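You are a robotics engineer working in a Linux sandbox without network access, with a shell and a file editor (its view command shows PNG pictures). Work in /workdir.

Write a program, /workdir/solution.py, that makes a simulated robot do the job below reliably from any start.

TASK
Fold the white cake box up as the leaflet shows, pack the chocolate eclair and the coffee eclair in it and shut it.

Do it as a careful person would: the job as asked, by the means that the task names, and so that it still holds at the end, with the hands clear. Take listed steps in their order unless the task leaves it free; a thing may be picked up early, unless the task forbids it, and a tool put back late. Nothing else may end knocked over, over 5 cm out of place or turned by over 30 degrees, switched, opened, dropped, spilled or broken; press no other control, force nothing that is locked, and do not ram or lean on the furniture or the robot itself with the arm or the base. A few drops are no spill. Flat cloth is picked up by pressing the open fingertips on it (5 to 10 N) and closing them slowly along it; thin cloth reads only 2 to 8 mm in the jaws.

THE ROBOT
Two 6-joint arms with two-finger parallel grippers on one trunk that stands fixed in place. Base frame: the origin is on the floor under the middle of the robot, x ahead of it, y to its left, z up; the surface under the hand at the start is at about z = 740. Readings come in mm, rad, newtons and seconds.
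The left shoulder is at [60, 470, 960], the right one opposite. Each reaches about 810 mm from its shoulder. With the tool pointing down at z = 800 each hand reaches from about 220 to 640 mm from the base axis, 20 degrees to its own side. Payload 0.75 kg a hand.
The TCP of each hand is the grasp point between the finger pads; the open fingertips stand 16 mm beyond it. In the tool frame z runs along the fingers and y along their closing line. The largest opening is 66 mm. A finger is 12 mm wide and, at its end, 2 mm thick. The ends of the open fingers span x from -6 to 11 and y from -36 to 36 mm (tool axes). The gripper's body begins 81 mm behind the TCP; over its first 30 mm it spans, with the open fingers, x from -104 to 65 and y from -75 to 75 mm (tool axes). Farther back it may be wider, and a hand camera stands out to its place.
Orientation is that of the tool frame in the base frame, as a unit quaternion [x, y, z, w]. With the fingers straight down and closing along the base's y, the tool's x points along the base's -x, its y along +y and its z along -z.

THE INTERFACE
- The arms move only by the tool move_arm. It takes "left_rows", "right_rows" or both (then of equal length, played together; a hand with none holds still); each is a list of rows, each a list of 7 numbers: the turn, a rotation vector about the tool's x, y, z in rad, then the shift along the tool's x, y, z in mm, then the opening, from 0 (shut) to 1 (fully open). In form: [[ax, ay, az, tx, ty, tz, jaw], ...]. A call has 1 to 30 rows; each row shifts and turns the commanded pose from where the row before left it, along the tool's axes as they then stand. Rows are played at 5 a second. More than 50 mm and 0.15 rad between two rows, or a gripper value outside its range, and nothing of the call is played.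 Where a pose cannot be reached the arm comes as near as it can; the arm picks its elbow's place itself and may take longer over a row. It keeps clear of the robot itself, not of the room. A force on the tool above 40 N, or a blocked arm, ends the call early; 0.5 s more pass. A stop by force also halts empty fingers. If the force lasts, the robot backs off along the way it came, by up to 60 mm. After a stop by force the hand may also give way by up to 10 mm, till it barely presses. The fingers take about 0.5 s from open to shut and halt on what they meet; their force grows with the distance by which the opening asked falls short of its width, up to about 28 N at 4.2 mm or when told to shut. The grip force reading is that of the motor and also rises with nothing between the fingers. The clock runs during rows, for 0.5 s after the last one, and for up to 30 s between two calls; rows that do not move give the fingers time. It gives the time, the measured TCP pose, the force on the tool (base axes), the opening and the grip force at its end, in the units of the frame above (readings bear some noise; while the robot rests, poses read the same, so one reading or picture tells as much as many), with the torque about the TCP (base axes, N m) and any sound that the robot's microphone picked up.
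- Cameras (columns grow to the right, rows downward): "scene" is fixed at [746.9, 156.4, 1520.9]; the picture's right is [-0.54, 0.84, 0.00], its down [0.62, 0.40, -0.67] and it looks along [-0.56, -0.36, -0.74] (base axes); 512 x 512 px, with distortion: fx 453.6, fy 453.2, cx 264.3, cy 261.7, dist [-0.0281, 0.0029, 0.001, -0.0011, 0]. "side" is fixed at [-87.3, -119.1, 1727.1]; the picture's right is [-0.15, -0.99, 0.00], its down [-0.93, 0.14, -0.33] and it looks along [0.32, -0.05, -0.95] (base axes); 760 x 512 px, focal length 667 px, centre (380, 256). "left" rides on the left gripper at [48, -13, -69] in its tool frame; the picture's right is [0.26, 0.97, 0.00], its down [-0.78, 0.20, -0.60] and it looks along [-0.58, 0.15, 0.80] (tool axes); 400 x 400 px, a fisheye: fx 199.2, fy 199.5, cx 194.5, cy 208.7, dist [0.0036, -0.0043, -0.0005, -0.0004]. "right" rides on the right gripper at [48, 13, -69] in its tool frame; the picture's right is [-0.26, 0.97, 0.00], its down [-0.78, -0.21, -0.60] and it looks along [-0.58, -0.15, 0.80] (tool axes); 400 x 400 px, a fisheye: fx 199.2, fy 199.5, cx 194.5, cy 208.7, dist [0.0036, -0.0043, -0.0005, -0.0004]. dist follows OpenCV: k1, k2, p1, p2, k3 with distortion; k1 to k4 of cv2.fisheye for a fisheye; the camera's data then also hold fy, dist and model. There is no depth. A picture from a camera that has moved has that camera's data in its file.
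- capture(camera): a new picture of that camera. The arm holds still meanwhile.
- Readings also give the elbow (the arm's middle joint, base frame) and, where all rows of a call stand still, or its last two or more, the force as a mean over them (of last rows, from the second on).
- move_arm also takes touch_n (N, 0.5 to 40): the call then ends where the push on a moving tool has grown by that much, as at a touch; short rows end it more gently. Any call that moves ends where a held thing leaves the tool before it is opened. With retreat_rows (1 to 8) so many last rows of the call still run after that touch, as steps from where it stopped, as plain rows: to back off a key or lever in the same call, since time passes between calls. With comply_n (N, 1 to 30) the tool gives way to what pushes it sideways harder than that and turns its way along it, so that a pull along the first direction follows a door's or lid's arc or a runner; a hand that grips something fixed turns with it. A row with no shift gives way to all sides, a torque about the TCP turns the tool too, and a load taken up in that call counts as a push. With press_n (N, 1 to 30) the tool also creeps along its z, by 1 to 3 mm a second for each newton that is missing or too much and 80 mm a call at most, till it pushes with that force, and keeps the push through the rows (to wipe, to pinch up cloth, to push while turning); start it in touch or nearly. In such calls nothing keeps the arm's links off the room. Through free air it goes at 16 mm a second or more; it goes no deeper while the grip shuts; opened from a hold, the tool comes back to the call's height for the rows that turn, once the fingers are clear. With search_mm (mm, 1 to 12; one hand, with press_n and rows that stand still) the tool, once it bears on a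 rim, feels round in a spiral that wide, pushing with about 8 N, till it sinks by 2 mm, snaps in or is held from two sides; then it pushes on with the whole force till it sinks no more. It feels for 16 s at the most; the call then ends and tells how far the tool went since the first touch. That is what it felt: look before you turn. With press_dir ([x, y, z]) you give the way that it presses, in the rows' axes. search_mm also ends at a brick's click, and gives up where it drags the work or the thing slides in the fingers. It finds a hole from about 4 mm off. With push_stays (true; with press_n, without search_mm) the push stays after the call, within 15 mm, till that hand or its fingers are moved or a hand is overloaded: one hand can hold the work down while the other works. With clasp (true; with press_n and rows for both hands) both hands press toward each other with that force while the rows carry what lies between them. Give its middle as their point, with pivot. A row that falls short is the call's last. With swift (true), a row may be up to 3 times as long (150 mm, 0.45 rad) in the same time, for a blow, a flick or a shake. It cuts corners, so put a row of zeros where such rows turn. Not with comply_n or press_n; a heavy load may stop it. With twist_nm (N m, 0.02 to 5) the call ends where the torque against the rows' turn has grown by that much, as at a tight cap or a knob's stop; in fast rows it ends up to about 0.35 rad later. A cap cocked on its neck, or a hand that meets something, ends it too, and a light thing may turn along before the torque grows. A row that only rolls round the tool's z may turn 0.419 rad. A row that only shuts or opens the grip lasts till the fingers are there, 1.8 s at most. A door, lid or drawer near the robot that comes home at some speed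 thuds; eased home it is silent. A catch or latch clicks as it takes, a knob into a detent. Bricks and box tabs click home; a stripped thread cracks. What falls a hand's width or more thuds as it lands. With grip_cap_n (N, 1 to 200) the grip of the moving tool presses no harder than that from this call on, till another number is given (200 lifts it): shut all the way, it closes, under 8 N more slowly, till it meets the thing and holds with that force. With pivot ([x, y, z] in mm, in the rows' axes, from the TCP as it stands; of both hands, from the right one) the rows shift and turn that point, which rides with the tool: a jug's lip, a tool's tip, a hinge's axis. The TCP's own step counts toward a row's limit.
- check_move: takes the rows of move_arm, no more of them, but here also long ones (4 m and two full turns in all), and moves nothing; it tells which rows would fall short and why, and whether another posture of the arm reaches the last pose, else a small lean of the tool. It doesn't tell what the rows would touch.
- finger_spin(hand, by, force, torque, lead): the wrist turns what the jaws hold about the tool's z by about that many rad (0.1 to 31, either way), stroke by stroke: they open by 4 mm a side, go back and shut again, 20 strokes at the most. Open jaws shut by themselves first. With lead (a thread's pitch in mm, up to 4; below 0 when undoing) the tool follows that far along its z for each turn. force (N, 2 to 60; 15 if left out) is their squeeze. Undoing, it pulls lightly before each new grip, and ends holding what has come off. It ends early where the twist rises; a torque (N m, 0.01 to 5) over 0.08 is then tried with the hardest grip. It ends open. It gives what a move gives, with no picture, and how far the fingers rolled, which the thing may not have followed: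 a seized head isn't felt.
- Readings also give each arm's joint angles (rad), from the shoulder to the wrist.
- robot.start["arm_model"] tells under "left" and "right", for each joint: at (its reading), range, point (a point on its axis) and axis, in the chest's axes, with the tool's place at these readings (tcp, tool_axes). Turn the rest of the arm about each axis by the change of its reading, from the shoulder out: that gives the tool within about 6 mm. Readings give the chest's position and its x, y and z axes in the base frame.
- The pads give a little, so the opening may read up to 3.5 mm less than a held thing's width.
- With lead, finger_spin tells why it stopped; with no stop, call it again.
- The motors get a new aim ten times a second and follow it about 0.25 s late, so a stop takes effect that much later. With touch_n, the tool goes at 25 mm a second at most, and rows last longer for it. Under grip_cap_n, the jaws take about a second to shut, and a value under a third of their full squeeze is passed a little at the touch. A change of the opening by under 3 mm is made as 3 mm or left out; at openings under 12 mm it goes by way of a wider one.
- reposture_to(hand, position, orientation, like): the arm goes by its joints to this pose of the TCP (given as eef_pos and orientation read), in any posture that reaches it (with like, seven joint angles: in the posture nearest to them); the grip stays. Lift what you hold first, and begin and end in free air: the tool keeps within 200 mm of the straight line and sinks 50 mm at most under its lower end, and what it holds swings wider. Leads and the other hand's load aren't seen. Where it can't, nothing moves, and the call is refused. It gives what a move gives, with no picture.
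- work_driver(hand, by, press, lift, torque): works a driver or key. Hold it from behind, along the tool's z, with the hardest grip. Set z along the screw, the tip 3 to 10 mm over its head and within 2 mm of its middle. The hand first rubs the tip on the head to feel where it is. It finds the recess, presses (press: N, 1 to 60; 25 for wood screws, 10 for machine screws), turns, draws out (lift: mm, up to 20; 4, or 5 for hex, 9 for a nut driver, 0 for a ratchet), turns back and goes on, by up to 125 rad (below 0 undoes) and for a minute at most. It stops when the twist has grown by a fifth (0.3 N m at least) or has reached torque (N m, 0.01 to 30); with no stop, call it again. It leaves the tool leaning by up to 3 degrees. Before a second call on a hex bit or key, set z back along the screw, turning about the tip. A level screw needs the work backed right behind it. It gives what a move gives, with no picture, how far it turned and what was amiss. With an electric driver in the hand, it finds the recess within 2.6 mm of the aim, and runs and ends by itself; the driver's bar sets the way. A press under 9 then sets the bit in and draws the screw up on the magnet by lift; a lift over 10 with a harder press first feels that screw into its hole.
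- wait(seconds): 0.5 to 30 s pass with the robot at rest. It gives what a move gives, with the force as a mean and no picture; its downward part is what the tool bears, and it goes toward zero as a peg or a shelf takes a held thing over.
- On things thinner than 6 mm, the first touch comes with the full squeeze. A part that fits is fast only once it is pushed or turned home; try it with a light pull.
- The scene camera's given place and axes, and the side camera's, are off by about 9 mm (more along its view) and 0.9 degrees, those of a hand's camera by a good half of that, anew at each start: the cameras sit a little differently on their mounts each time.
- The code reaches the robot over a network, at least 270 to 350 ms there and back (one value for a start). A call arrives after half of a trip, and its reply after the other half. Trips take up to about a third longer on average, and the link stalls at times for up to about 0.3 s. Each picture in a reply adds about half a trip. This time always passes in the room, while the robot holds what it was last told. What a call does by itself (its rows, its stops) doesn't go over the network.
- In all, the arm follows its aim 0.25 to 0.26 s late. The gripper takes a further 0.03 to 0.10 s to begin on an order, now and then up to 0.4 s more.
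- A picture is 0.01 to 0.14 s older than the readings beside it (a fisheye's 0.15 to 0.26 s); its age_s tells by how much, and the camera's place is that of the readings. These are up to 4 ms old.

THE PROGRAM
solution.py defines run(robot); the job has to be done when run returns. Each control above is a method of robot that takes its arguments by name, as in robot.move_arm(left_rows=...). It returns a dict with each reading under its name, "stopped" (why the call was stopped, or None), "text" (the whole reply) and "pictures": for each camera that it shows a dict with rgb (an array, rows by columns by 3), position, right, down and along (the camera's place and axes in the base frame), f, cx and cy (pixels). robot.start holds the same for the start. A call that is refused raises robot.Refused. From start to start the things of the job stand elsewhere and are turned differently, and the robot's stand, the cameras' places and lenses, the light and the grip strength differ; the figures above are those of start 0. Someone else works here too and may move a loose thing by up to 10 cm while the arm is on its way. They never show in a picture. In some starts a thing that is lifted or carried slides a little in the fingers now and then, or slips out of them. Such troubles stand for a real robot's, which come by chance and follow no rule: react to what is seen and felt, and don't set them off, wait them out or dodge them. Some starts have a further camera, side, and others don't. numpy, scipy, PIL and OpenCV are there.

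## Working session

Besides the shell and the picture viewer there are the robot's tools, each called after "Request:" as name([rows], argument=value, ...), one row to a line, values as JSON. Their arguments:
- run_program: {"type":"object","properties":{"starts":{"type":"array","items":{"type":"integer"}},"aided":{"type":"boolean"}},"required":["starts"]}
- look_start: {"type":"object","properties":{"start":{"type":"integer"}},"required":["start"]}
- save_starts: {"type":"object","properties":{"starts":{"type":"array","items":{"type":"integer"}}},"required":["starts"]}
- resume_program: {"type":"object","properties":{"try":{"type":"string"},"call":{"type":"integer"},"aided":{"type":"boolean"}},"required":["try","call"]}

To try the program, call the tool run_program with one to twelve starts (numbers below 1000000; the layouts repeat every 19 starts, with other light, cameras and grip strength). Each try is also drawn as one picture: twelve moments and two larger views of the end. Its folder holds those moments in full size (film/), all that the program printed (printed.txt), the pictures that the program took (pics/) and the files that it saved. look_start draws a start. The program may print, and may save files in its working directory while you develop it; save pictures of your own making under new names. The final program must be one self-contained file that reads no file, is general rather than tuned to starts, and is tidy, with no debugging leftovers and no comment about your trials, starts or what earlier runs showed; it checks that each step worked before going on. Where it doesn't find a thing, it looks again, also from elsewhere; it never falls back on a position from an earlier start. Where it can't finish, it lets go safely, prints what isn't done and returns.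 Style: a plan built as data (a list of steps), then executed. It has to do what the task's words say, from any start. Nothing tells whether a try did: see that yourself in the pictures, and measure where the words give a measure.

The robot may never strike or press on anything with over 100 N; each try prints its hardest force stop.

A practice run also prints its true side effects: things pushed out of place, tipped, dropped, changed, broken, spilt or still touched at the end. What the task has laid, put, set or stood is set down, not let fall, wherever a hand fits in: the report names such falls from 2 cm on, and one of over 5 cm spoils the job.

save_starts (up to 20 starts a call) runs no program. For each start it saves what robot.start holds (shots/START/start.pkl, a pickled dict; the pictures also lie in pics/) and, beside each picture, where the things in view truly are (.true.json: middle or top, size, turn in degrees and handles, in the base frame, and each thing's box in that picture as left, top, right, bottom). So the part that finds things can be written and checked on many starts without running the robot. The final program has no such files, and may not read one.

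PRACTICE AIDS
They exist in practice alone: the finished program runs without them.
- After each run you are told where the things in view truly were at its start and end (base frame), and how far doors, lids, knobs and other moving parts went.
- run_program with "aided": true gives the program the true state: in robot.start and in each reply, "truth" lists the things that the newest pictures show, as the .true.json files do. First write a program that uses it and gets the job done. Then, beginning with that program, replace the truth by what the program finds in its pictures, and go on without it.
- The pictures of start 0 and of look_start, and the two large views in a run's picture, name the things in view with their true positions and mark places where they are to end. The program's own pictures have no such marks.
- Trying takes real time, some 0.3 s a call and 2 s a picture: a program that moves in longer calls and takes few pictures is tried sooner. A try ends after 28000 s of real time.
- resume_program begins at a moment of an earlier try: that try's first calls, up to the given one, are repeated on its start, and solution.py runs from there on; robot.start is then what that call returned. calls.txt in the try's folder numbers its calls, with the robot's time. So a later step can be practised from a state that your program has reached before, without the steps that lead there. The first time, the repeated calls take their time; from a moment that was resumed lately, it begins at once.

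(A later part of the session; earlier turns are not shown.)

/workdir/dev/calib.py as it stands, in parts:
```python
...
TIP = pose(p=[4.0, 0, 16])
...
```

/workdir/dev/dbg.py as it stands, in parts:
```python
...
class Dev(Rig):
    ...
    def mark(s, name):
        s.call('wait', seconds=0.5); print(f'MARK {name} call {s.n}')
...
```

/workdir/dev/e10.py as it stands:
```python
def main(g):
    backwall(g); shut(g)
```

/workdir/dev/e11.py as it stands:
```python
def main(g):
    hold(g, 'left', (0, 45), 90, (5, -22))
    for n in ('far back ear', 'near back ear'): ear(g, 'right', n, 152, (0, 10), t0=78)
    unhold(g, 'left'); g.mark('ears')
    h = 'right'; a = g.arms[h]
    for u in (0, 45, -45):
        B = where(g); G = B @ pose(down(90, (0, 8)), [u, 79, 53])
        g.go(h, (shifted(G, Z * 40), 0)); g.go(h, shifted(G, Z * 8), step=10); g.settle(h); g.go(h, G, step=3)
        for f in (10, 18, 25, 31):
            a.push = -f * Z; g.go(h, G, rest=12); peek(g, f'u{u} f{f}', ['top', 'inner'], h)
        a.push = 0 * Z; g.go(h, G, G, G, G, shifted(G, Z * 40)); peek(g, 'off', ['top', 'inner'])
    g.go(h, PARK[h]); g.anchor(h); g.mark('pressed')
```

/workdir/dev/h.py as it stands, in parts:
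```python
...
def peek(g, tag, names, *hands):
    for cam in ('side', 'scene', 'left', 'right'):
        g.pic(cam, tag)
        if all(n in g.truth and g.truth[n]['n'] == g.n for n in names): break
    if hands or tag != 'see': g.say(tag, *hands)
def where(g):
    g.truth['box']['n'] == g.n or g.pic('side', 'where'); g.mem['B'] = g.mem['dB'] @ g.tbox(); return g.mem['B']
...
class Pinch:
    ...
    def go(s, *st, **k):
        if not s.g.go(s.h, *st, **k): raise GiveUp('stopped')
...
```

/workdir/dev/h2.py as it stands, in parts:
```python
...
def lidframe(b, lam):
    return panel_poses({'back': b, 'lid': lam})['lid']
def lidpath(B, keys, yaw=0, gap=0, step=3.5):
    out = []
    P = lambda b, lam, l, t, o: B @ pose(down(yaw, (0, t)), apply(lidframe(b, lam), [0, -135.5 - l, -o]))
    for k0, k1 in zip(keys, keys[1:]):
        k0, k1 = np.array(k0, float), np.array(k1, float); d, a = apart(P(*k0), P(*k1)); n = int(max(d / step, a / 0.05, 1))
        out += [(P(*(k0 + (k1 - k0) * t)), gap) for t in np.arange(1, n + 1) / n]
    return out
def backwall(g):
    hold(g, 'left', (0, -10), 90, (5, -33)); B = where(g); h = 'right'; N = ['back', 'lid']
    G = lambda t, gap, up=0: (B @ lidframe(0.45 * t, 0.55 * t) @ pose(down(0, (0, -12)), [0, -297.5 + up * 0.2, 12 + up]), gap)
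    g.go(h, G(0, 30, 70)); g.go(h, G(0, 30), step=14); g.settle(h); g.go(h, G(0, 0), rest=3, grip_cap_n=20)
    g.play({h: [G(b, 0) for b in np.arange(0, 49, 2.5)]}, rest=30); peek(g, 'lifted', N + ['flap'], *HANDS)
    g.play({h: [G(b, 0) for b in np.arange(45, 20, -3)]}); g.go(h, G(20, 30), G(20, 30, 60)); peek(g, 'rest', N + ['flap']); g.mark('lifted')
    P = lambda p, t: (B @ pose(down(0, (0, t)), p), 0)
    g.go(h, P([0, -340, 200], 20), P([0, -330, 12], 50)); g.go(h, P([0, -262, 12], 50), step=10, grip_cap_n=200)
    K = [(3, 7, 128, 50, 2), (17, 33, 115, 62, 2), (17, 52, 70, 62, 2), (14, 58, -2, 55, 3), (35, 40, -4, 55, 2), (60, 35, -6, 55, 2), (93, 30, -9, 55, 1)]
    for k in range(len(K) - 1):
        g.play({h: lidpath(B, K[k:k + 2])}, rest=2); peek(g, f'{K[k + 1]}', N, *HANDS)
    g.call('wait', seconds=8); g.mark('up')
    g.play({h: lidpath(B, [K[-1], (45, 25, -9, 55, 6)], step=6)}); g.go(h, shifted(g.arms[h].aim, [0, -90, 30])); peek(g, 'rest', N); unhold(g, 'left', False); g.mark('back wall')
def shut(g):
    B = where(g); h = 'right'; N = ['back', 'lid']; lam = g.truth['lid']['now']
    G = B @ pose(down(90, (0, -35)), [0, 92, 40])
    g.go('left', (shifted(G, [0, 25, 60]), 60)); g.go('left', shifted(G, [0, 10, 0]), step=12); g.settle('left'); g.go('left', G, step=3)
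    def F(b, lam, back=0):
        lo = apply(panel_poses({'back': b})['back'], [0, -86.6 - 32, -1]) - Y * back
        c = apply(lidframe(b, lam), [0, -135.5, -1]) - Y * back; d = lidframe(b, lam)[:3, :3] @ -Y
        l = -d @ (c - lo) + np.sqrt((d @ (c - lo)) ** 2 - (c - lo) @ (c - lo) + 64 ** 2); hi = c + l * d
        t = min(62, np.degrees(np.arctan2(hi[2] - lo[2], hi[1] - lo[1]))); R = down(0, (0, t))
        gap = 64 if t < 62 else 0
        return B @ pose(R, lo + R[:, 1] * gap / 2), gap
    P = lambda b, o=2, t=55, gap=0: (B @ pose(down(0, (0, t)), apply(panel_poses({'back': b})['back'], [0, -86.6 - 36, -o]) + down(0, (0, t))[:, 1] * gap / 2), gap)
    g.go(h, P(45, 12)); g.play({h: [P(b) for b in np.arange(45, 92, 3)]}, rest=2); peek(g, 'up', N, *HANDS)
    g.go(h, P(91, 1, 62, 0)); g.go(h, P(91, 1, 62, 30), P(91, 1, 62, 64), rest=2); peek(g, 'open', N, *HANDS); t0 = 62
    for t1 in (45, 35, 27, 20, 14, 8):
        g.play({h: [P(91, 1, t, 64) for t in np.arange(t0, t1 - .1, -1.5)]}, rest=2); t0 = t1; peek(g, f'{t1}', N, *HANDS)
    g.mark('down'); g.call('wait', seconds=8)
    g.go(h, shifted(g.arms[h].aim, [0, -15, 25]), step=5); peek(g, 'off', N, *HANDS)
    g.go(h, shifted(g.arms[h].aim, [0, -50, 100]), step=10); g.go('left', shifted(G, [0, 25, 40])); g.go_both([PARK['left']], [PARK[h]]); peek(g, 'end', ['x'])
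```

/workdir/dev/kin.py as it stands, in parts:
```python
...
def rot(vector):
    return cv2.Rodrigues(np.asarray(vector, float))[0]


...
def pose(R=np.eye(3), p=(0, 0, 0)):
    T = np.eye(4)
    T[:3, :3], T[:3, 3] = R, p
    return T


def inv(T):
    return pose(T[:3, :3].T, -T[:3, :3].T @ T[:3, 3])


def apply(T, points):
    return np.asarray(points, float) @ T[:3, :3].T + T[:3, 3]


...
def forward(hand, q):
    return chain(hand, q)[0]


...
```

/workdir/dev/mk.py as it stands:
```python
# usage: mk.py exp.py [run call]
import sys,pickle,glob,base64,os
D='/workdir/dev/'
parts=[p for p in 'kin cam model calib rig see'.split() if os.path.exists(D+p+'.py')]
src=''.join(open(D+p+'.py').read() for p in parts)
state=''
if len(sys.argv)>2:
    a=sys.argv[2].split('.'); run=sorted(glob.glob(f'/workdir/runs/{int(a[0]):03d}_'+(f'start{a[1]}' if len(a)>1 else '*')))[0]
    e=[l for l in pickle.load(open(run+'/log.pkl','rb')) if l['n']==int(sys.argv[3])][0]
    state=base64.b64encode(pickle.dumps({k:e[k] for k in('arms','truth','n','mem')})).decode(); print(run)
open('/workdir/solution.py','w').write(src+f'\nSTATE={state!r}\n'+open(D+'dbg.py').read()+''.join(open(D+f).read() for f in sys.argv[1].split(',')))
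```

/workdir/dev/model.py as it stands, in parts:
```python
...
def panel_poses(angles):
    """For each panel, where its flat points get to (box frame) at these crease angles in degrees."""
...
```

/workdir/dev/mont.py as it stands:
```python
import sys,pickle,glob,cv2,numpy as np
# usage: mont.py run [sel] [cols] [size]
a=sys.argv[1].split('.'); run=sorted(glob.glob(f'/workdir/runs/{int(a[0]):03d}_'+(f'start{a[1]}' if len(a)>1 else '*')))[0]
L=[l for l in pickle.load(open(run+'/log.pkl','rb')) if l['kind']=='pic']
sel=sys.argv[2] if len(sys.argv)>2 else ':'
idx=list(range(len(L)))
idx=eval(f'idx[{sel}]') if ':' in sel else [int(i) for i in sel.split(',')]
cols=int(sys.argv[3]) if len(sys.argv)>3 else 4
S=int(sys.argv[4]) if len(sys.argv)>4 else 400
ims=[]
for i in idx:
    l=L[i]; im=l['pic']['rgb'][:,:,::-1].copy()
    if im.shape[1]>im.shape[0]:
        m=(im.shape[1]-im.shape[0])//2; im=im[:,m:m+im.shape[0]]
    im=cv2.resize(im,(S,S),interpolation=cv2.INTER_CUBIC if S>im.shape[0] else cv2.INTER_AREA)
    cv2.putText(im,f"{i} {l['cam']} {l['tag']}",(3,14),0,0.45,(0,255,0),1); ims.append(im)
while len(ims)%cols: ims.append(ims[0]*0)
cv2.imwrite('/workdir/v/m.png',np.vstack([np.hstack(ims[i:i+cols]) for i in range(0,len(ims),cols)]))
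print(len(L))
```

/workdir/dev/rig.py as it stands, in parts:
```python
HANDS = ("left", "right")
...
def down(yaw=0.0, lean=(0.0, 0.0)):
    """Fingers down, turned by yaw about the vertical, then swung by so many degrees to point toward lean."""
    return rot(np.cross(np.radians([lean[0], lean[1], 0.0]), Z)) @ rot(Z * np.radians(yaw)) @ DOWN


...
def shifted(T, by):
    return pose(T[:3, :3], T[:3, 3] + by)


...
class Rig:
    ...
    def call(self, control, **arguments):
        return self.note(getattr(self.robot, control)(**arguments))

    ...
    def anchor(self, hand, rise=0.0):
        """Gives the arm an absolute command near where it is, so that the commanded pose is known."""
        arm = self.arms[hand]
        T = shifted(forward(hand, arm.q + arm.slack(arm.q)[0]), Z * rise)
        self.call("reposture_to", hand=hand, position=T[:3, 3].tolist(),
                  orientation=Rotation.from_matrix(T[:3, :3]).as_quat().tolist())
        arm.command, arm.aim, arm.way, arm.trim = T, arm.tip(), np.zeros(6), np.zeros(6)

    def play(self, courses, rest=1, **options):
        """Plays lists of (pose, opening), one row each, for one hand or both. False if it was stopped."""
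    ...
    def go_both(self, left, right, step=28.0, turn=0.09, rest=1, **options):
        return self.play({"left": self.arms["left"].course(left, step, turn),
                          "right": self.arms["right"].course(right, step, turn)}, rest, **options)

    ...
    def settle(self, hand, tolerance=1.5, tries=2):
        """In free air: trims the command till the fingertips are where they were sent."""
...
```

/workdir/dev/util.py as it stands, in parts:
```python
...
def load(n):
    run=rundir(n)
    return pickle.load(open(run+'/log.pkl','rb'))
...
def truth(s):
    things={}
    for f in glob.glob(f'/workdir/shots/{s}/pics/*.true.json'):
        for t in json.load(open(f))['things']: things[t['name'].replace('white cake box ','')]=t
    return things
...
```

```bash
cd /workdir; cat > dev/tr.py <<'E'
# usage: tr.py run n0 n1  -> per-call trace in box frame
exec(open('/workdir/dev/util.py').read())
for l in load(sys.argv[1]):
    if not int(sys.argv[2])<=l['n']<=int(sys.argv[3]): continue
    if l['kind']=='pic': print(l['n'],'pic',l['cam'],l['tag']); continue
    B=l['mem'].get('B',np.eye(4)); o=f"{l['n']} t{l['r']['time_s']:.0f} "
    for h,a in l['arms'].items():
        T=inv(B)@forward(h,a['q']+a['offsets'])@TIP; I=lambda v:','.join(f'{x:.0f}' for x in v)
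        o+=f"{h[0]} {I(T[:3,3])} aim {I((inv(B)@a['aim'])[:3,3]) if a['aim'] is not None else ''} w{a['width']:.0f} F {I(B[:3,:3].T@np.array(l['r'][h+'_wrist_force']))} | "
    print(o,(l['r'].get('stopped') or '')[:60])
E
python3 dev/tr.py 49 682 693; python3 dev/mont.py 49 : 3 400
```

```text
682 pic side where
683 t1493 l -1,45,114 aim 0,45,113 w51 F -8,15,1 | r -66,-245,240 aim -66,-245,240 w30 F 2,1,-0 |  
684 t1496 l -1,41,22 aim 0,45,13 w51 F 2,-2,8 | r -66,-245,240 aim -66,-245,240 w30 F -0,1,-1 |  
685 t1497 l -1,37,17 aim 0,45,3 w51 F -2,2,10 | r -66,-245,240 aim -66,-245,240 w30 F 1,1,-0 |  
686 t1499 l -3,38,10 aim 0,45,3 w51 F -3,2,26 | r -66,-245,240 aim -66,-245,240 w30 F 1,-0,-1 |  
687 t1502 l -2,36,10 aim 1,43,3 w51 F -2,2,28 | r 39,-95,87 aim 41,-94,88 w13 F -9,-6,2 |  
688 t1504 l -2,36,10 aim 1,43,3 w51 F -2,0,26 | r 41,-93,58 aim 41,-94,56 w13 F 3,3,6 |  
689 t1505 l -3,36,9 aim 1,43,3 w51 F -2,1,25 | r 40,-93,57 aim 41,-94,56 w13 F 2,1,6 |  
690 t1507 l -4,35,8 aim 1,43,3 w51 F 5,-9,0 | r 41,-74,43 aim 41,-94,18 w13 F 1,1,3 |  stopped in row 5 (right hand): the force on the tool passed 
691 t1513 l -3,36,8 aim -4,35,8 w51 F -2,2,-1 | r 68,-38,36 aim 66,-42,18 w13 F 4,3,-8 |  stopped in row 24 (right hand): the force on the tool passed
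692 t1522 l -3,35,8 aim -3,36,8 w51 F -1,2,0 | r 68,-37,37 aim 68,-38,36 w13 F 4,3,-5 |  
693 pic side far back ear 152
2
```

View /workdir/runs/049_start2/film.png

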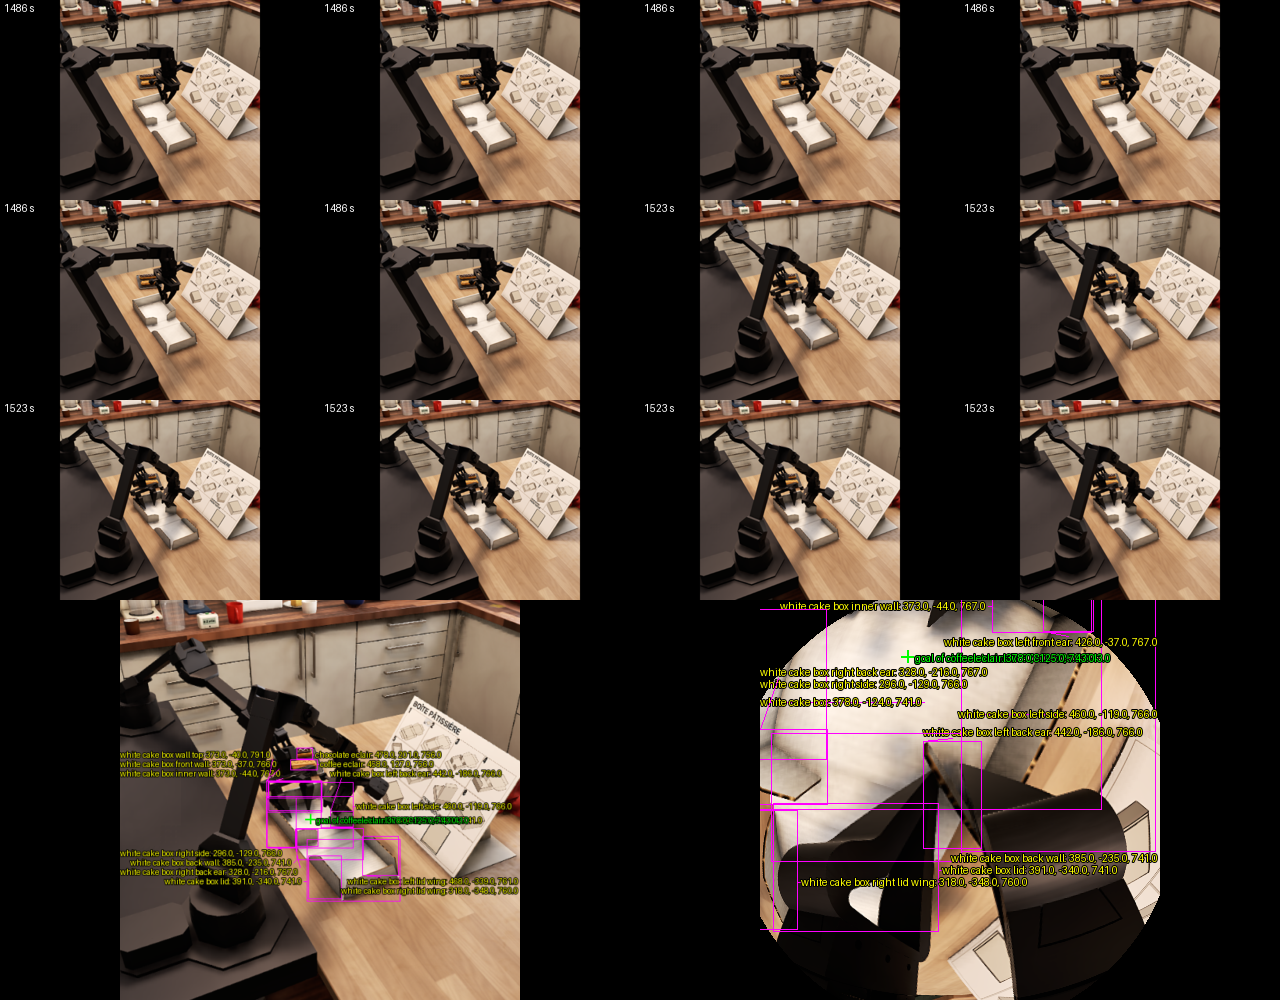

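```bash
cd /workdir; python3 - <<'E'
s=open('dev/h2.py').read()
s=s.replace("G = B @ pose(down(90, (0, -35)), [0, 92, 40])","G = B @ pose(down(90, (0, -40)), [0, 91, 12])")
s=s.replace("for t1 in (45, 35, 27, 20, 14, 8):","for t1 in (35, 20, 12, 6):")
open('dev/h2.py','w').write(s)
open('dev/e11.py','w').write('''def main(g):
    h = 'left'; a = g.arms[h]
    for u in (0, 45, -45):
        B = where(g); G = B @ pose(down(90, (0, 0)), [u, 80, 53])
        g.go(h, (shifted(G, Z * 40), 0)); g.go(h, shifted(G, Z * 8), step=10); g.settle(h); g.go(h, G, step=3)
        for f in (12, 22, 31) if u == 0 else (31,):
            a.push = -f * Z; g.go(h, G, rest=12); peek(g, f'u{u} f{f}', ['top', 'inner'], h)
        a.push = 0 * Z; g.go(h, G, G, G, G, shifted(G, Z * 40)); peek(g, 'off', ['top', 'inner'])
    g.anchor(h); g.mark('pressed')
    shut(g)
''')
E
python3 dev/mk.py prep.py,h.py,h2.py,e11.py 48 720
```

```text
/workdir/runs/048_start2
```

Request:
resume_program(try="048_start2", call=720, aided=true)

```text
start 2: the program ran to its end; ended at 1603 s after 14 calls; force stops 0; side effects: none; picture: runs/050_start2/film.png
truly, at the start (base frame, mm): white cake box middle [349.0, -236.0, 741.0], turned -177.0 degrees; chocolate eclair middle [478.0, 201.0, 756.0], turned -105.0 degrees; white cake box inside top [349.0, -238.0, 743.0], turned -177.0 degrees; coffee eclair middle [458.0, 127.0, 756.0], turned -105.0 degrees; white cake box left side middle [455.0, -230.0, 741.0], turned to 0.0 degrees (shut 90.0, open 0.0); white cake box left back ear middle [461.0, -341.0, 741.0], turned to 0.0 degrees (shut 90.0, open 0.0); white cake box back wall middle [355.0, -347.0, 741.0], turned to -0.0 degrees (shut 90.0, open 0.0); white cake box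 left front ear middle [448.0, -118.0, 741.0], turned to -0.0 degrees (shut 90.0, open 0.0); cake box leaflet middle [674.0, -267.0, 873.0], turned -89.0 degrees; white cake box front wall middle [343.0, -125.0, 741.0], turned to -0.0 degrees (shut 90.0, open 0.0); small baking tray middle [468.0, 164.0, 745.0], turned -105.0 degrees; white cake box right side middle [243.0, -242.0, 741.0], turned to 0.0 degrees (shut 90.0, open 0.0); white cake box left lid wing middle [457.0, -451.0, 741.0], turned to 0.0 degrees (shut 90.0, open 0.0); white cake box wall top middle [341.0, -97.0, 741.0], turned to -0.0 degrees (shut 90.0, open 0.0); white cake box right back ear middle [249.0, -352.0, 741.0], turned to 0.0 degrees (shut 90.0, open 0.0); white cake box lid middle [361.0, -453.0, 741.0], turned to 0.0 degrees (shut 90.0, open 0.0)
truly, at the end (base frame, mm): white cake box middle [368.0, -141.0, 741.0], turned -178.0 degrees; chocolate eclair middle [478.0, 201.0, 756.0], turned -105.0 degrees; white cake box inside top [368.0, -143.0, 743.0], turned -178.0 degrees; coffee eclair middle [458.0, 127.0, 756.0], turned -105.0 degrees; white cake box wall top middle [365.0, -58.0, 791.0], turned to 88.3 degrees (shut 90.0, open 0.0); white cake box lid middle [374.0, -294.0, 850.0], turned to 27.4 degrees (shut 90.0, open 0.0); white cake box front wall middle [365.0, -55.0, 766.0], turned to 89.4 degrees (shut 90.0, open 0.0); white cake box inner wall middle [365.0, -62.0, 767.0], turned to 90.8 degrees (shut 90.0, open 0.0); white cake box right lid wing middle [299.0, -280.0, 860.0], turned to 98.8 degrees (shut 90.0, open 0.0); white cake box back wall middle [372.0, -246.0, 758.0], turned to 41.5 degrees (shut 90.0, open 0.0); white cake box left lid wing middle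 [450.0, -275.0, 860.0], turned to 91.0 degrees (shut 90.0, open 0.0); white cake box lid flap middle [374.0, -304.0, 930.0], turned to 100.2 degrees (shut 90.0, open 0.0); white cake box right side middle [286.0, -144.0, 766.0], turned to 89.2 degrees (shut 90.0, open 0.0); white cake box left side middle [450.0, -138.0, 766.0], turned to 89.2 degrees (shut 90.0, open 0.0); white cake box right back ear middle [317.0, -229.0, 766.0], turned to 85.4 degrees (shut 90.0, open 0.0); white cake box left back ear middle [426.0, -225.0, 766.0], turned to 85.4 degrees (shut 90.0, open 0.0)
truly, parts that move: white cake box left side turns from 90 (shut) to 0 (open) degrees: 0 at the start, 0 to 89.2 on the way, 89.2 at the end; white cake box left back ear turns from 90 (shut) to 0 (open) degrees: 0 at the start, 0 to 89.4 on the way, 85.4 at the end; white cake box back wall turns from 90 (shut) to 0 (open) degrees: -0 at the start, -0.1 to 87.4 on the way, 41.5 at the end; white cake box left front ear turns from 90 (shut) to 0 (open) degrees: -0 at the start, -0 to -0 on the way, -0 at the end; white cake box front wall turns from 90 (shut) to 0 (open) degrees: -0 at the start, -0 to 90 on the way, 89.4 at the end; white cake box right side turns from 90 (shut) to 0 (open) degrees: 0 at the start, 0 to 89.2 on the way, 89.2 at the end; white cake box left lid wing turns from 90 (shut) to 0 (open) degrees: 0 at the start, 0 to 91 on the way, 91 at the end; white cake box wall top turns from 90 (shut) to 0 (open) degrees: -0 at the start, -0 to 89.7 on the way, 88.3 at the end
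   TEXT heard: click, click
[728] u0 f12: l -1,81,51 e -1,1,-2 w0.0 g25 F -7,12,12 | back=42 far back ear=85 far front ear=90 far side=89 far wing=91 flap=100 front=90 inner=98 lid=28 near back ear=85 near front ear=90 near side=89 near wing=99 top=81 | 368,-142,742 2
[730] u0 f22: l -1,81,51 e -1,1,-2 w0.0 g25 F 0,-0,22 | inner=97 top=83 | 368,-142,741 2
[732] u0 f31: l -1,82,50 e -1,2,-3 w0.0 g25 F -10,17,28 | inner=91 top=90 | 368,-142,743 2 t1
[734] off: | front=89 lid=27 top=88 | 368,-141,741 2
GIVEUP the left hand cannot reach [380. -51. 833.]
```

```bash
cd /workdir; head -8 runs/050_start2/printed.txt | cut -c1-330
```

```text
   TEXT heard: click, click
[728] u0 f12: l -1,81,51 e -1,1,-2 w0.0 g25 F -7,12,12 | back=42 far back ear=85 far front ear=90 far side=89 far wing=91 flap=100 front=90 inner=98 lid=28 near back ear=85 near front ear=90 near side=89 near wing=99 top=81 | 368,-142,742 2
[730] u0 f22: l -1,81,51 e -1,1,-2 w0.0 g25 F 0,-0,22 | inner=97 top=83 | 368,-142,741 2
[732] u0 f31: l -1,82,50 e -1,2,-3 w0.0 g25 F -10,17,28 | inner=91 top=90 | 368,-142,743 2 t1
[734] off: | front=89 lid=27 top=88 | 368,-141,741 2
GIVEUP the left hand cannot reach [380. -51. 833.]
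```

```bash
cd /workdir; cat > dev/e11.py <<'E'
def main(g):
    shut(g)
E
python3 dev/mk.py prep.py,h.py,h2.py,e11.py 50 734
```

```text
/workdir/runs/050_start2
```

Request:
resume_program(try="050_start2", call=734, aided=true)

```text
start 2: the program ran to its end; ended at 1664 s after 31 calls; force stops 0; side effects: none; picture: runs/051_start2/film.png
truly, at the start (base frame, mm): white cake box middle [349.0, -236.0, 741.0], turned -177.0 degrees; chocolate eclair middle [478.0, 201.0, 756.0], turned -105.0 degrees; white cake box inside top [349.0, -238.0, 743.0], turned -177.0 degrees; coffee eclair middle [458.0, 127.0, 756.0], turned -105.0 degrees; white cake box left side middle [455.0, -230.0, 741.0], turned to 0.0 degrees (shut 90.0, open 0.0); white cake box left back ear middle [461.0, -341.0, 741.0], turned to 0.0 degrees (shut 90.0, open 0.0); white cake box back wall middle [355.0, -347.0, 741.0], turned to -0.0 degrees (shut 90.0, open 0.0); white cake box left front ear middle [448.0, -118.0, 741.0], turned to -0.0 degrees (shut 90.0, open 0.0); cake box leaflet middle [674.0, -267.0, 873.0], turned -89.0 degrees; white cake box front wall middle [343.0, -125.0, 741.0], turned to -0.0 degrees (shut 90.0, open 0.0); small baking tray middle [468.0, 164.0, 745.0], turned -105.0 degrees; white cake box right side middle [243.0, -242.0, 741.0], turned to 0.0 degrees (shut 90.0, open 0.0); white cake box left lid wing middle [457.0, -451.0, 741.0], turned to 0.0 degrees (shut 90.0, open 0.0); white cake box wall top middle [341.0, -97.0, 741.0], turned to -0.0 degrees (shut 90.0, open 0.0); white cake box right back ear middle [249.0, -352.0, 741.0], turned to 0.0 degrees (shut 90.0, open 0.0); white cake box lid middle [361.0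, -453.0, 741.0], turned to 0.0 degrees (shut 90.0, open 0.0)
truly, at the end (base frame, mm): white cake box middle [376.0, -136.0, 741.0], turned -177.0 degrees; chocolate eclair middle [478.0, 201.0, 756.0], turned -105.0 degrees; white cake box inside top [377.0, -137.0, 743.0], turned -177.0 degrees; coffee eclair middle [458.0, 127.0, 756.0], turned -105.0 degrees; white cake box lid flap middle [383.0, -276.0, 937.0], turned to 100.0 degrees (shut 90.0, open 0.0); white cake box right lid wing middle [308.0, -262.0, 864.0], turned to 98.8 degrees (shut 90.0, open 0.0); white cake box lid middle [383.0, -276.0, 856.0], turned to 28.5 degrees (shut 90.0, open 0.0); white cake box left lid wing middle [459.0, -254.0, 864.0], turned to 91.0 degrees (shut 90.0, open 0.0); white cake box right back ear middle [326.0, -223.0, 766.0], turned to 85.9 degrees (shut 90.0, open 0.0); white cake box back wall middle [382.0, -239.0, 760.0], turned to 47.0 degrees (shut 90.0, open 0.0); white cake box left back ear middle [435.0, -218.0, 766.0], turned to 85.9 degrees (shut 90.0, open 0.0); small baking tray middle [468.0, 164.0, 745.0], turned -105.0 degrees; white cake box right side middle [295.0, -140.0, 766.0], turned to 89.0 degrees (shut 90.0, open 0.0); white cake box left side middle [458.0, -132.0, 766.0], turned to 89.0 degrees (shut 90.0, open 0.0); white cake box wall top middle [372.0, -52.0, 791.0], turned to 87.5 degrees (shut 90.0, open 0.0); white cake box inner wall middle [373.0, -56.0, 767.0], turned to 91.7 degrees (shut 90.0, open 0.0)
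truly, parts that move: white cake box left side turns from 90 (shut) to 0 (open) degrees: 0 at the start, 0 to 89.2 on the way, 89 at the end; white cake box left back ear turns from 90 (shut) to 0 (open) degrees: 0 at the start, 0 to 112.9 on the way, 85.9 at the end; white cake box back wall turns from 90 (shut) to 0 (open) degrees: -0 at the start, -0 to 91.4 on the way, 47 at the end; white cake box left front ear turns from 90 (shut) to 0 (open) degrees: -0 at the start, -0 to -0 on the way, -0 at the end; white cake box front wall turns from 90 (shut) to 0 (open) degrees: -0 at the start, -0 to 90.5 on the way, 89.4 at the end; white cake box right side turns from 90 (shut) to 0 (open) degrees: 0 at the start, 0 to 89.2 on the way, 89 at the end; white cake box left lid wing turns from 90 (shut) to 0 (open) degrees: 0 at the start, 0 to 91 on the way, 91 at the end; white cake box wall top turns from 90 (shut) to 0 (open) degrees: -0 at the start, -0 to 89.7 on the way, 87.5 at the end
[743] up: l 2,92,10 e 2,1,-2 w60.0 g0 F -4,6,5 r 1,-93,37 e 1,-3,-0 w0.0 g25 F -0,-3,-9 | back=81 far back ear=89 far front ear=90 far side=89 far wing=91 flap=100 front=89 inner=91 lid=28 near back ear=89 near front ear=90 near side=89 near wing=99 top=88 | 370,-137,743 4 t1
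[746] open: l 4,94,9 e 4,3,-3 w60.0 g0 F -3,6,3 r 4,-79,66 e 4,-5,0 w63.8 g0 F 9,-4,-8 | back=50 far back ear=86 front=90 near back ear=86 | 378,-125,793 2 t31
[748] 35: l 16,104,3 e 16,13,-9 w60.0 g0 F 0,9,4 r 14,-82,57 e 14,-20,1 w62.9 g0 F -1,-14,-1 | back=55 far back ear=87 front=89 near back ear=87 | 391,-115,783 3 t26
[750] 20: l 22,108,3 e 22,17,-9 w60.0 g0 F 0,11,4 r 19,-89,48 e 19,-31,-1 w61.8 g0 F -9,-22,7 | back=77 far back ear=89 lid=29 near back ear=89 | 397,-115,774 4 t20
[752] 12: l 22,108,3 e 22,17,-9 w60.0 g0 F 1,11,4 r 19,-94,42 e 19,-37,-3 w61.5 g0 F -8,-25,6 | back=89 far back ear=90 inner=92 near back ear=90 | 399,-115,770 3 t16
[754] 6: l 23,110,2 e 23,19,-10 w60.3 g1 F 0,12,5 r 23,-97,43 e 23,-41,2 w60.6 g0 F -9,-28,14 | back=91 far back ear=113 near back ear=113 | 401,-114,768 4 t15
MARK down call 755
[758] off: l 24,110,2 e 24,19,-10 w60.0 g0 F 1,12,5 r 10,-87,67 e 10,-16,1 w62.9 g0 F 10,-2,-3 | back=86 far back ear=89 near back ear=89 | 395,-112,781 -1 t23
[765] end: | back=47 far back ear=86 lid=28 near back ear=86 | 376,-136,741 3
```

```bash
cd /workdir; sed -i 's/G = B @ pose(down(90, (0, -40)), \[0, 91, 12\])/G = B @ pose(down(90, (0, -35)), [0, 91, 42])/' dev/h2.py; python3 dev/mk.py prep.py,h.py,h2.py,e11.py 50 734
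```

```text
/workdir/runs/050_start2
```

Request:
resume_program(try="050_start2", call=734, aided=true)

```text
start 2: the program ran to its end; ended at 1664 s after 31 calls; force stops 1, the hardest at 40 N; side effects: cake box flap is still touched; picture: runs/052_start2/film.png
truly, at the start (base frame, mm): white cake box middle [349.0, -236.0, 741.0], turned -177.0 degrees; chocolate eclair middle [478.0, 201.0, 756.0], turned -105.0 degrees; white cake box inside top [349.0, -238.0, 743.0], turned -177.0 degrees; coffee eclair middle [458.0, 127.0, 756.0], turned -105.0 degrees; white cake box left side middle [455.0, -230.0, 741.0], turned to 0.0 degrees (shut 90.0, open 0.0); white cake box left back ear middle [461.0, -341.0, 741.0], turned to 0.0 degrees (shut 90.0, open 0.0); white cake box back wall middle [355.0, -347.0, 741.0], turned to -0.0 degrees (shut 90.0, open 0.0); white cake box left front ear middle [448.0, -118.0, 741.0], turned to -0.0 degrees (shut 90.0, open 0.0); cake box leaflet middle [674.0, -267.0, 873.0], turned -89.0 degrees; white cake box front wall middle [343.0, -125.0, 741.0], turned to -0.0 degrees (shut 90.0, open 0.0); small baking tray middle [468.0, 164.0, 745.0], turned -105.0 degrees; white cake box right side middle [243.0, -242.0, 741.0], turned to 0.0 degrees (shut 90.0, open 0.0); white cake box left lid wing middle [457.0, -451.0, 741.0], turned to 0.0 degrees (shut 90.0, open 0.0); white cake box wall top middle [341.0, -97.0, 741.0], turned to -0.0 degrees (shut 90.0, open 0.0); white cake box right back ear middle [249.0, -352.0, 741.0], turned to 0.0 degrees (shut 90.0, open 0.0); white cake box lid middle [361.0, -453.0, 741.0], turned to 0.0 degrees (shut 90.0, open 0.0)
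truly, at the end (base frame, mm): white cake box middle [275.0, -306.0, 841.0], turned -137.0 degrees; chocolate eclair middle [478.0, 201.0, 756.0], turned -105.0 degrees; white cake box inside top [273.0, -305.0, 842.0], turned -137.0 degrees; coffee eclair middle [458.0, 127.0, 756.0], turned -105.0 degrees; white cake box back wall middle [229.0, -257.0, 920.0], turned to 52.1 degrees (shut 90.0, open 0.0); white cake box right back ear middle [192.0, -297.0, 903.0], turned to 86.5 degrees (shut 90.0, open 0.0); white cake box right side middle [200.0, -346.0, 829.0], turned to 89.1 degrees (shut 90.0, open 0.0); white cake box inner wall middle [287.0, -319.0, 759.0], turned to 91.4 degrees (shut 90.0, open 0.0); white cake box front wall middle [289.0, -322.0, 753.0], turned to 89.4 degrees (shut 90.0, open 0.0); white cake box lid middle [161.0, -183.0, 896.0], turned to 28.3 degrees (shut 90.0, open 0.0); white cake box right lid wing middle [109.0, -236.0, 877.0], turned to 98.7 degrees (shut 90.0, open 0.0); white cake box left lid wing middle [219.0, -134.0, 877.0], turned to 91.0 degrees (shut 90.0, open 0.0); small baking tray middle [468.0, 164.0, 745.0], turned -105.0 degrees; cake box leaflet middle [674.0, -267.0, 873.0], turned -89.0 degrees
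truly, parts that move: white cake box left side turns from 90 (shut) to 0 (open) degrees: 0 at the start, 0 to 89.2 on the way, 89.1 at the end; white cake box left back ear turns from 90 (shut) to 0 (open) degrees: 0 at the start, 0 to 89 on the way, 89 at the end; white cake box back wall turns from 90 (shut) to 0 (open) degrees: -0 at the start, -0 to 91.3 on the way, 52.1 at the end; white cake box left front ear turns from 90 (shut) to 0 (open) degrees: -0 at the start, -0 to -0 on the way, -0 at the end; white cake box front wall turns from 90 (shut) to 0 (open) degrees: -0 at the start, -0 to 90.5 on the way, 89.4 at the end; white cake box right side turns from 90 (shut) to 0 (open) degrees: 0 at the start, 0 to 89.2 on the way, 89.1 at the end; white cake box left lid wing turns from 90 (shut) to 0 (open) degrees: 0 at the start, 0 to 91 on the way, 91 at the end; white cake box wall top turns from 90 (shut) to 0 (open) degrees: -0 at the start, -0 to 88.3 on the way, 87.8 at the end
[743] up: l 1,92,41 e 1,1,-1 w60.0 g0 F -5,8,3 r 0,-94,36 e 0,-4,-2 w0.0 g25 F -2,-5,-8 | back=83 far back ear=89 far front ear=90 far side=89 far wing=91 flap=100 front=90 inner=91 lid=28 near back ear=89 near front ear=90 near side=89 near wing=99 top=88 | 367,-140,743 4 t1
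[746] open: l 10,101,36 e 10,10,-6 w60.0 g0 F -5,12,3 r 10,-86,67 e 10,-12,1 w64.1 g0 F 9,-7,-6 | back=90 lid=29 near back ear=90 | 376,-137,766 4 t16
[748] 35: l 21,110,33 e 21,19,-9 w60.0 g0 F -1,14,4 r 17,-91,54 e 17,-29,-2 w62.6 g0 F -1,-16,-5 | back=91 lid=30 near back ear=96 | 386,-123,753 4 t7
[750] 20: l 23,112,31 e 23,21,-11 w60.0 g0 F -2,16,3 r 18,-93,45 e 18,-35,-3 w61.8 g0 F -9,-23,3 | lid=36 near back ear=109 | 388,-118,744 4 t2
[752] 12: l 24,113,31 e 24,22,-11 w60.0 g0 F -1,15,3 r 19,-94,44 e 19,-37,-1 w61.5 g0 F -10,-26,12 | lid=37 near back ear=110 | 389,-116,741 4
stopped: stopped in row 7 (right hand): the force on the tool passed its limit at 40 N (the reading
[754] 6: l 25,116,30 e 0,0,0 w60.0 g0 F -4,6,1 r 20,-96,47 e 0,0,0 w64.1 g0 F -1,-0,1 | back=90 front=89 lid=38 near back ear=90 | 391,-115,741 4
MARK down call 755
[758] off: l 25,115,30 e -0,-1,0 w60.0 g0 F -2,1,1 r 20,-109,70 e -0,2,-2 w63.8 g0 F 11,6,-6 | back=75 lid=39 near back ear=88 | 386,-122,753 7 t7
[765] end: | back=52 flap=103 lid=28 near back ear=86 | 275,-306,841 43 t119
```

```bash
cd /workdir; python3 - <<'E'
s=open('dev/h2.py').read()
s=s[:s.index('def shut')]+'''def shut(g):
    B = where(g); h = 'right'; N = ['back', 'lid']; lam = g.truth['lid']['now']; b = g.truth['back']['now']
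    G = B @ pose(down(90, (0, -35)), [0, 90, 43])
    g.go('left', (shifted(G, [0, 25, 60]), 60)); g.go('left', shifted(G, [0, 10, 0]), step=12); g.settle('left'); g.go('left', G, step=3)
    K = [(b, lam, 55, 60, 18), (b + 3, lam, 55, 60, 2), (70, lam + 8, 40, 55, 2), (92, lam + 14, 30, 50, 1), (93, 56, 42, 40, 1), (93, 70, 60, 35, 1), (93, 80, 80, 30, 1), (93, 86, 100, 25, 1), (93, 91, 125, 20, 0)]
    g.go(h, lidpath(B, [K[0], K[0]])[0])
    for k in range(len(K) - 1):
        g.play({h: lidpath(B, K[k:k + 2], step=2.5)}, rest=2); peek(g, f'{np.round(K[k + 1][:3])}', N, *HANDS)
    g.mark('down'); g.call('wait', seconds=8)
    g.go(h, shifted(g.arms[h].aim, Z * 25), step=5); peek(g, 'off', N, *HANDS)
    g.go(h, shifted(g.arms[h].aim, [0, 0, 100]), step=10); peek(g, 'end', ['x'])
'''
open('dev/h2.py','w').write(s)
E
python3 dev/mk.py prep.py,h.py,h2.py,e11.py 50 734
```

```text
/workdir/runs/050_start2
```

Request:
resume_program(try="050_start2", call=734, aided=true)

```text
start 2: the program ran to its end; ended at 1661 s after 31 calls; force stops 0; side effects: cake box front is still touched; picture: runs/053_start2/film.png
truly, at the start (base frame, mm): white cake box middle [349.0, -236.0, 741.0], turned -177.0 degrees; chocolate eclair middle [478.0, 201.0, 756.0], turned -105.0 degrees; white cake box inside top [349.0, -238.0, 743.0], turned -177.0 degrees; coffee eclair middle [458.0, 127.0, 756.0], turned -105.0 degrees; white cake box left side middle [455.0, -230.0, 741.0], turned to 0.0 degrees (shut 90.0, open 0.0); white cake box left back ear middle [461.0, -341.0, 741.0], turned to 0.0 degrees (shut 90.0, open 0.0); white cake box back wall middle [355.0, -347.0, 741.0], turned to -0.0 degrees (shut 90.0, open 0.0); white cake box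 left front ear middle [448.0, -118.0, 741.0], turned to -0.0 degrees (shut 90.0, open 0.0); cake box leaflet middle [674.0, -267.0, 873.0], turned -89.0 degrees; white cake box front wall middle [343.0, -125.0, 741.0], turned to -0.0 degrees (shut 90.0, open 0.0); small baking tray middle [468.0, 164.0, 745.0], turned -105.0 degrees; white cake box right side middle [243.0, -242.0, 741.0], turned to 0.0 degrees (shut 90.0, open 0.0); white cake box left lid wing middle [457.0, -451.0, 741.0], turned to 0.0 degrees (shut 90.0, open 0.0); white cake box wall top middle [341.0, -97.0, 741.0], turned to -0.0 degrees (shut 90.0, open 0.0); white cake box right back ear middle [249.0, -352.0, 741.0], turned to 0.0 degrees (shut 90.0, open 0.0); white cake box lid middle [361.0, -453.0, 741.0], turned to 0.0 degrees (shut 90.0, open 0.0)
truly, at the end (base frame, mm): white cake box middle [370.0, -141.0, 741.0], turned -176.0 degrees; chocolate eclair middle [478.0, 201.0, 756.0], turned -105.0 degrees; white cake box inside top [370.0, -143.0, 743.0], turned -176.0 degrees; coffee eclair middle [458.0, 127.0, 756.0], turned -105.0 degrees; white cake box wall top middle [365.0, -58.0, 791.0], turned to 87.8 degrees (shut 90.0, open 0.0); white cake box front wall middle [364.0, -54.0, 766.0], turned to 89.4 degrees (shut 90.0, open 0.0); white cake box inner wall middle [365.0, -61.0, 767.0], turned to 91.4 degrees (shut 90.0, open 0.0); white cake box lid flap middle [373.0, -195.0, 927.0], turned to 99.9 degrees (shut 90.0, open 0.0); white cake box left side middle [452.0, -136.0, 766.0], turned to 89.5 degrees (shut 90.0, open 0.0); white cake box right side middle [288.0, -146.0, 766.0], turned to 89.5 degrees (shut 90.0, open 0.0); white cake box lid middle [376.0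, -236.0, 858.0], turned to 55.7 degrees (shut 90.0, open 0.0); white cake box right lid wing middle [301.0, -222.0, 856.0], turned to 98.8 degrees (shut 90.0, open 0.0); white cake box left back ear middle [430.0, -222.0, 766.0], turned to 86.6 degrees (shut 90.0, open 0.0); white cake box right back ear middle [321.0, -229.0, 766.0], turned to 86.6 degrees (shut 90.0, open 0.0); white cake box back wall middle [376.0, -243.0, 761.0], turned to 50.4 degrees (shut 90.0, open 0.0); small baking tray middle [468.0, 164.0, 745.0], turned -105.0 degrees
truly, parts that move: white cake box left side turns from 90 (shut) to 0 (open) degrees: 0 at the start, 0 to 89.5 on the way, 89.5 at the end; white cake box left back ear turns from 90 (shut) to 0 (open) degrees: 0 at the start, 0 to 88.2 on the way, 86.6 at the end; white cake box back wall turns from 90 (shut) to 0 (open) degrees: -0 at the start, -0 to 90.5 on the way, 50.4 at the end; white cake box left front ear turns from 90 (shut) to 0 (open) degrees: -0 at the start, -0 to -0 on the way, -0 at the end; white cake box front wall turns from 90 (shut) to 0 (open) degrees: -0 at the start, -0 to 90.2 on the way, 89.4 at the end; white cake box right side turns from 90 (shut) to 0 (open) degrees: 0 at the start, 0 to 89.5 on the way, 89.5 at the end; white cake box left lid wing turns from 90 (shut) to 0 (open) degrees: 0 at the start, 0 to 91 on the way, 91 at the end; white cake box wall top turns from 90 (shut) to 0 (open) degrees: -0 at the start, -0 to 88.3 on the way, 87.8 at the end
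[742] [44. 27. 55.]: l -1,90,44 e -1,-0,1 w60.0 g0 F -6,7,2 r -0,-142,87 e -0,-0,-0 w0.0 g25 F 11,-1,-8 | back=46 far back ear=86 far front ear=90 far side=89 far wing=91 flap=100 front=89 inner=91 lid=27 near back ear=86 near front ear=90 near side=89 near wing=99 top=88 | 368,-142,741 2
[744] [70. 35. 40.]: l -1,89,44 e -1,-1,1 w60.0 g0 F -4,6,3 r -1,-98,86 e -1,-2,-0 w0.0 g25 F -2,-2,-6 | back=71 far back ear=88 lid=33 near back ear=88 | 368,-142,741 2
[746] [92. 41. 30.]: l -1,90,42 e -1,-0,-1 w60.0 g0 F -3,5,3 r -1,-66,76 e -1,0,2 w0.0 g25 F -8,-3,6 | back=89 lid=47 near back ear=90 | 368,-142,741 2
[748] [93 56 42]: l 1,91,42 e 1,1,-1 w60.0 g0 F -2,5,2 r 1,-54,73 e 1,-5,-1 w0.0 g25 F 1,-4,-6 | back=90 front=90 lid=56 | 369,-140,741 4
[750] [93 70 60]: l 1,91,42 e 1,1,-1 w60.0 g0 F -2,5,2 r 0,-32,70 e 0,-4,-1 w0.0 g26 F -9,-6,4 | lid=71 | 370,-140,741 4
[752] [93 80 80]: l 1,91,42 e 1,1,-1 w60.0 g0 F -3,5,2 r -0,-8,63 e -0,-3,0 w0.0 g25 F -9,-7,4 | front=89 lid=82 | 370,-140,741 4
[754] [ 93  86 100]: l 1,91,42 e 1,1,-1 w60.0 g0 F -2,4,1 r -0,14,55 e -0,-2,0 w0.0 g25 F -9,-9,2 | lid=88 | 370,-140,741 4
[756] [ 93  91 125]: l -0,90,42 e -0,0,-1 w60.0 g0 F -1,2,1 r 3,37,45 e 3,-4,2 w0.0 g26 F -10,-11,7 | far side=90 flap=101 lid=92 near side=90 | 371,-140,741 4
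MARK down call 757
[760] off: l -0,90,41 e -0,0,-2 w60.0 g0 F -1,2,1 r -2,40,67 e -2,-1,-1 w0.0 g25 F -1,-1,-8 | back=88 flap=100 lid=86 near back ear=89 | 370,-141,741 4
[765] end: | back=50 far back ear=87 lid=56 near back ear=87 | 370,-141,741 4
```

```bash
cd /workdir
python3 - <<'E'
s=open('dev/h2.py').read()
s=s.replace("""    G = lambda t, gap, up=0: (B @ lidframe(0.45 * t, 0.55 * t) @ pose(down(0, (0, -12)), [0, -297.5 + up * 0.2, 12 + up]), gap)
""","""    U = lambda f, gap, d=25: (B @ panel_poses({'flap': f})['flap'] @ pose(rot(X * np.pi / 2) @ down(0), [0, -299.1 - d, 1.5]), gap)
    g.go(h, U(100, 30, 90)); g.go(h, U(100, 30), step=14); g.settle(h); g.go(h, U(100, 0), rest=3, grip_cap_n=20)
    g.play({h: [U(f, 0) for f in np.arange(100, 57, -3)]}); g.call('wait', seconds=10); peek(g, 'unfolded', ['flap'], h); g.go(h, U(68, 0), U(68, 30), U(68, 30, 90)); peek(g, 'rest', ['flap'])
    G = lambda t, gap, up=0: (B @ lidframe(0.45 * t, 0.55 * t) @ pose(down(0, (0, 15)), [0, -303.5 - up * 0.3, 13 + up]), gap)
""")
s=s[:s.index('def shut')]+'''def shut(g):
    B = where(g); h = 'right'; N = ['back', 'lid', 'flap']; lam = g.truth['lid']['now']; b = g.truth['back']['now']; rest = g.truth['flap']['now']
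    G = B @ pose(down(90, (0, -35)), [0, 90, 43])
    g.go('left', (shifted(G, [0, 25, 60]), 56)); g.go('left', shifted(G, [0, 10, 0]), step=12); g.settle('left'); g.go('left', G, step=3)
    def path(K, **k): return [(T @ pose(p=[0, -32, 0]), 64) for T, _ in lidpath(B, K, **k)]
    K = [(b, lam, 50, 60, 18), (b + 3, lam, 50, 60, 2), (70, lam + 8, 40, 55, 2), (91, lam + 14, 36, 46, 1), (91, 56, 44, 38, 1), (91, 66, 50, 31, 1)]
    g.go(h, path([K[0], K[0]])[0])
    for k in range(len(K) - 1):
        g.play({h: path(K[k:k + 2], step=2.5)}, rest=2)
        if k > 1: peek(g, f'{np.round(K[k + 1][:3])}', N, *HANDS)
    B = where(g); g.mark('half')
    def L(lam, f, d, back=0): return B @ pose(down(90, (0, -45)), apply(panel_poses({'back': 90, 'lid': lam, 'flap': f})['flap'], [0, -299.1 - d, -3]) + Y * back), 56
    g.go('left', shifted(G, [0, 30, 10]), L(66, rest, 26, 15), step=12); g.settle('left')
    g.play({'left': [L(66, f, 26) for f in np.arange(rest - 10, 116, 4)]}, rest=2); peek(g, 'tucked', N, *HANDS)
    for l0, l1 in ((66, 73), (73, 80)):
        R = path([(91, l0, 50 + (l0 - 66) * .4, 31 - (l0 - 66) * .5, 1), (91, l1, 50 + (l1 - 66) * .4, 31 - (l1 - 66) * .5, 1)], step=1)
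        g.play({'left': [L(l, 116, 26 - (l - 66) * .55) for l in np.linspace(l0, l1, len(R))], h: R}, rest=2); peek(g, f'in {l1}', N, *HANDS)
    g.go('left', shifted(g.arms['left'].aim, [0, 25, 10]), step=4); peek(g, 'let go', N, *HANDS)
    g.play({h: path([(91, 80, 55.6, 24, 1), (91, 90, 59, 16, -1)], step=1)}, rest=2); peek(g, 'down', N, *HANDS)
    P = B @ pose(down(90, (0, -30)), [0, 62, 54]); g.go('left', shifted(P, Z * 35)); g.go('left', P, step=4); g.arms['left'].push = -6 * Z; g.go('left', P, rest=4); peek(g, 'pressed', N, *HANDS)
    g.mark('down'); g.call('wait', seconds=8); g.arms['left'].push = 0 * Z
    g.go_both([shifted(P, Z * 40)], [shifted(g.arms[h].aim, [0, -10, 40])], step=5); peek(g, 'off', N, *HANDS)
    g.go_both([shifted(P, [0, 60, 140])], [shifted(g.arms[h].aim, [0, -60, 100])]); g.call('wait', seconds=30); peek(g, 'end', ['x'])
def seat(g, h='left', f=31):
    a = g.arms[h]; B = where(g); G = B @ pose(down(90, (0, -4)), [0, 80, 53])
    g.go(h, (shifted(G, Z * 40), 0)); g.go(h, shifted(G, Z * 8), step=10); g.settle(h); g.go(h, G, step=3)
    a.push = -f * Z; g.go(h, G, rest=20); peek(g, 'seat', ['top', 'inner'], h)
    a.push = 0 * Z; g.go(h, G, G, G, G, shifted(G, Z * 40)); g.anchor(h)
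'''
open('dev/h2.py','w').write(s)
open('dev/e10.py','w').write('''def main(g):
    backwall(g); seat(g); g.mark('seated'); shut(g)
''')
E
python3 dev/mk.py prep.py,h.py,h2.py,e10.py 44 681
```

```text
/workdir/runs/044_start2
```

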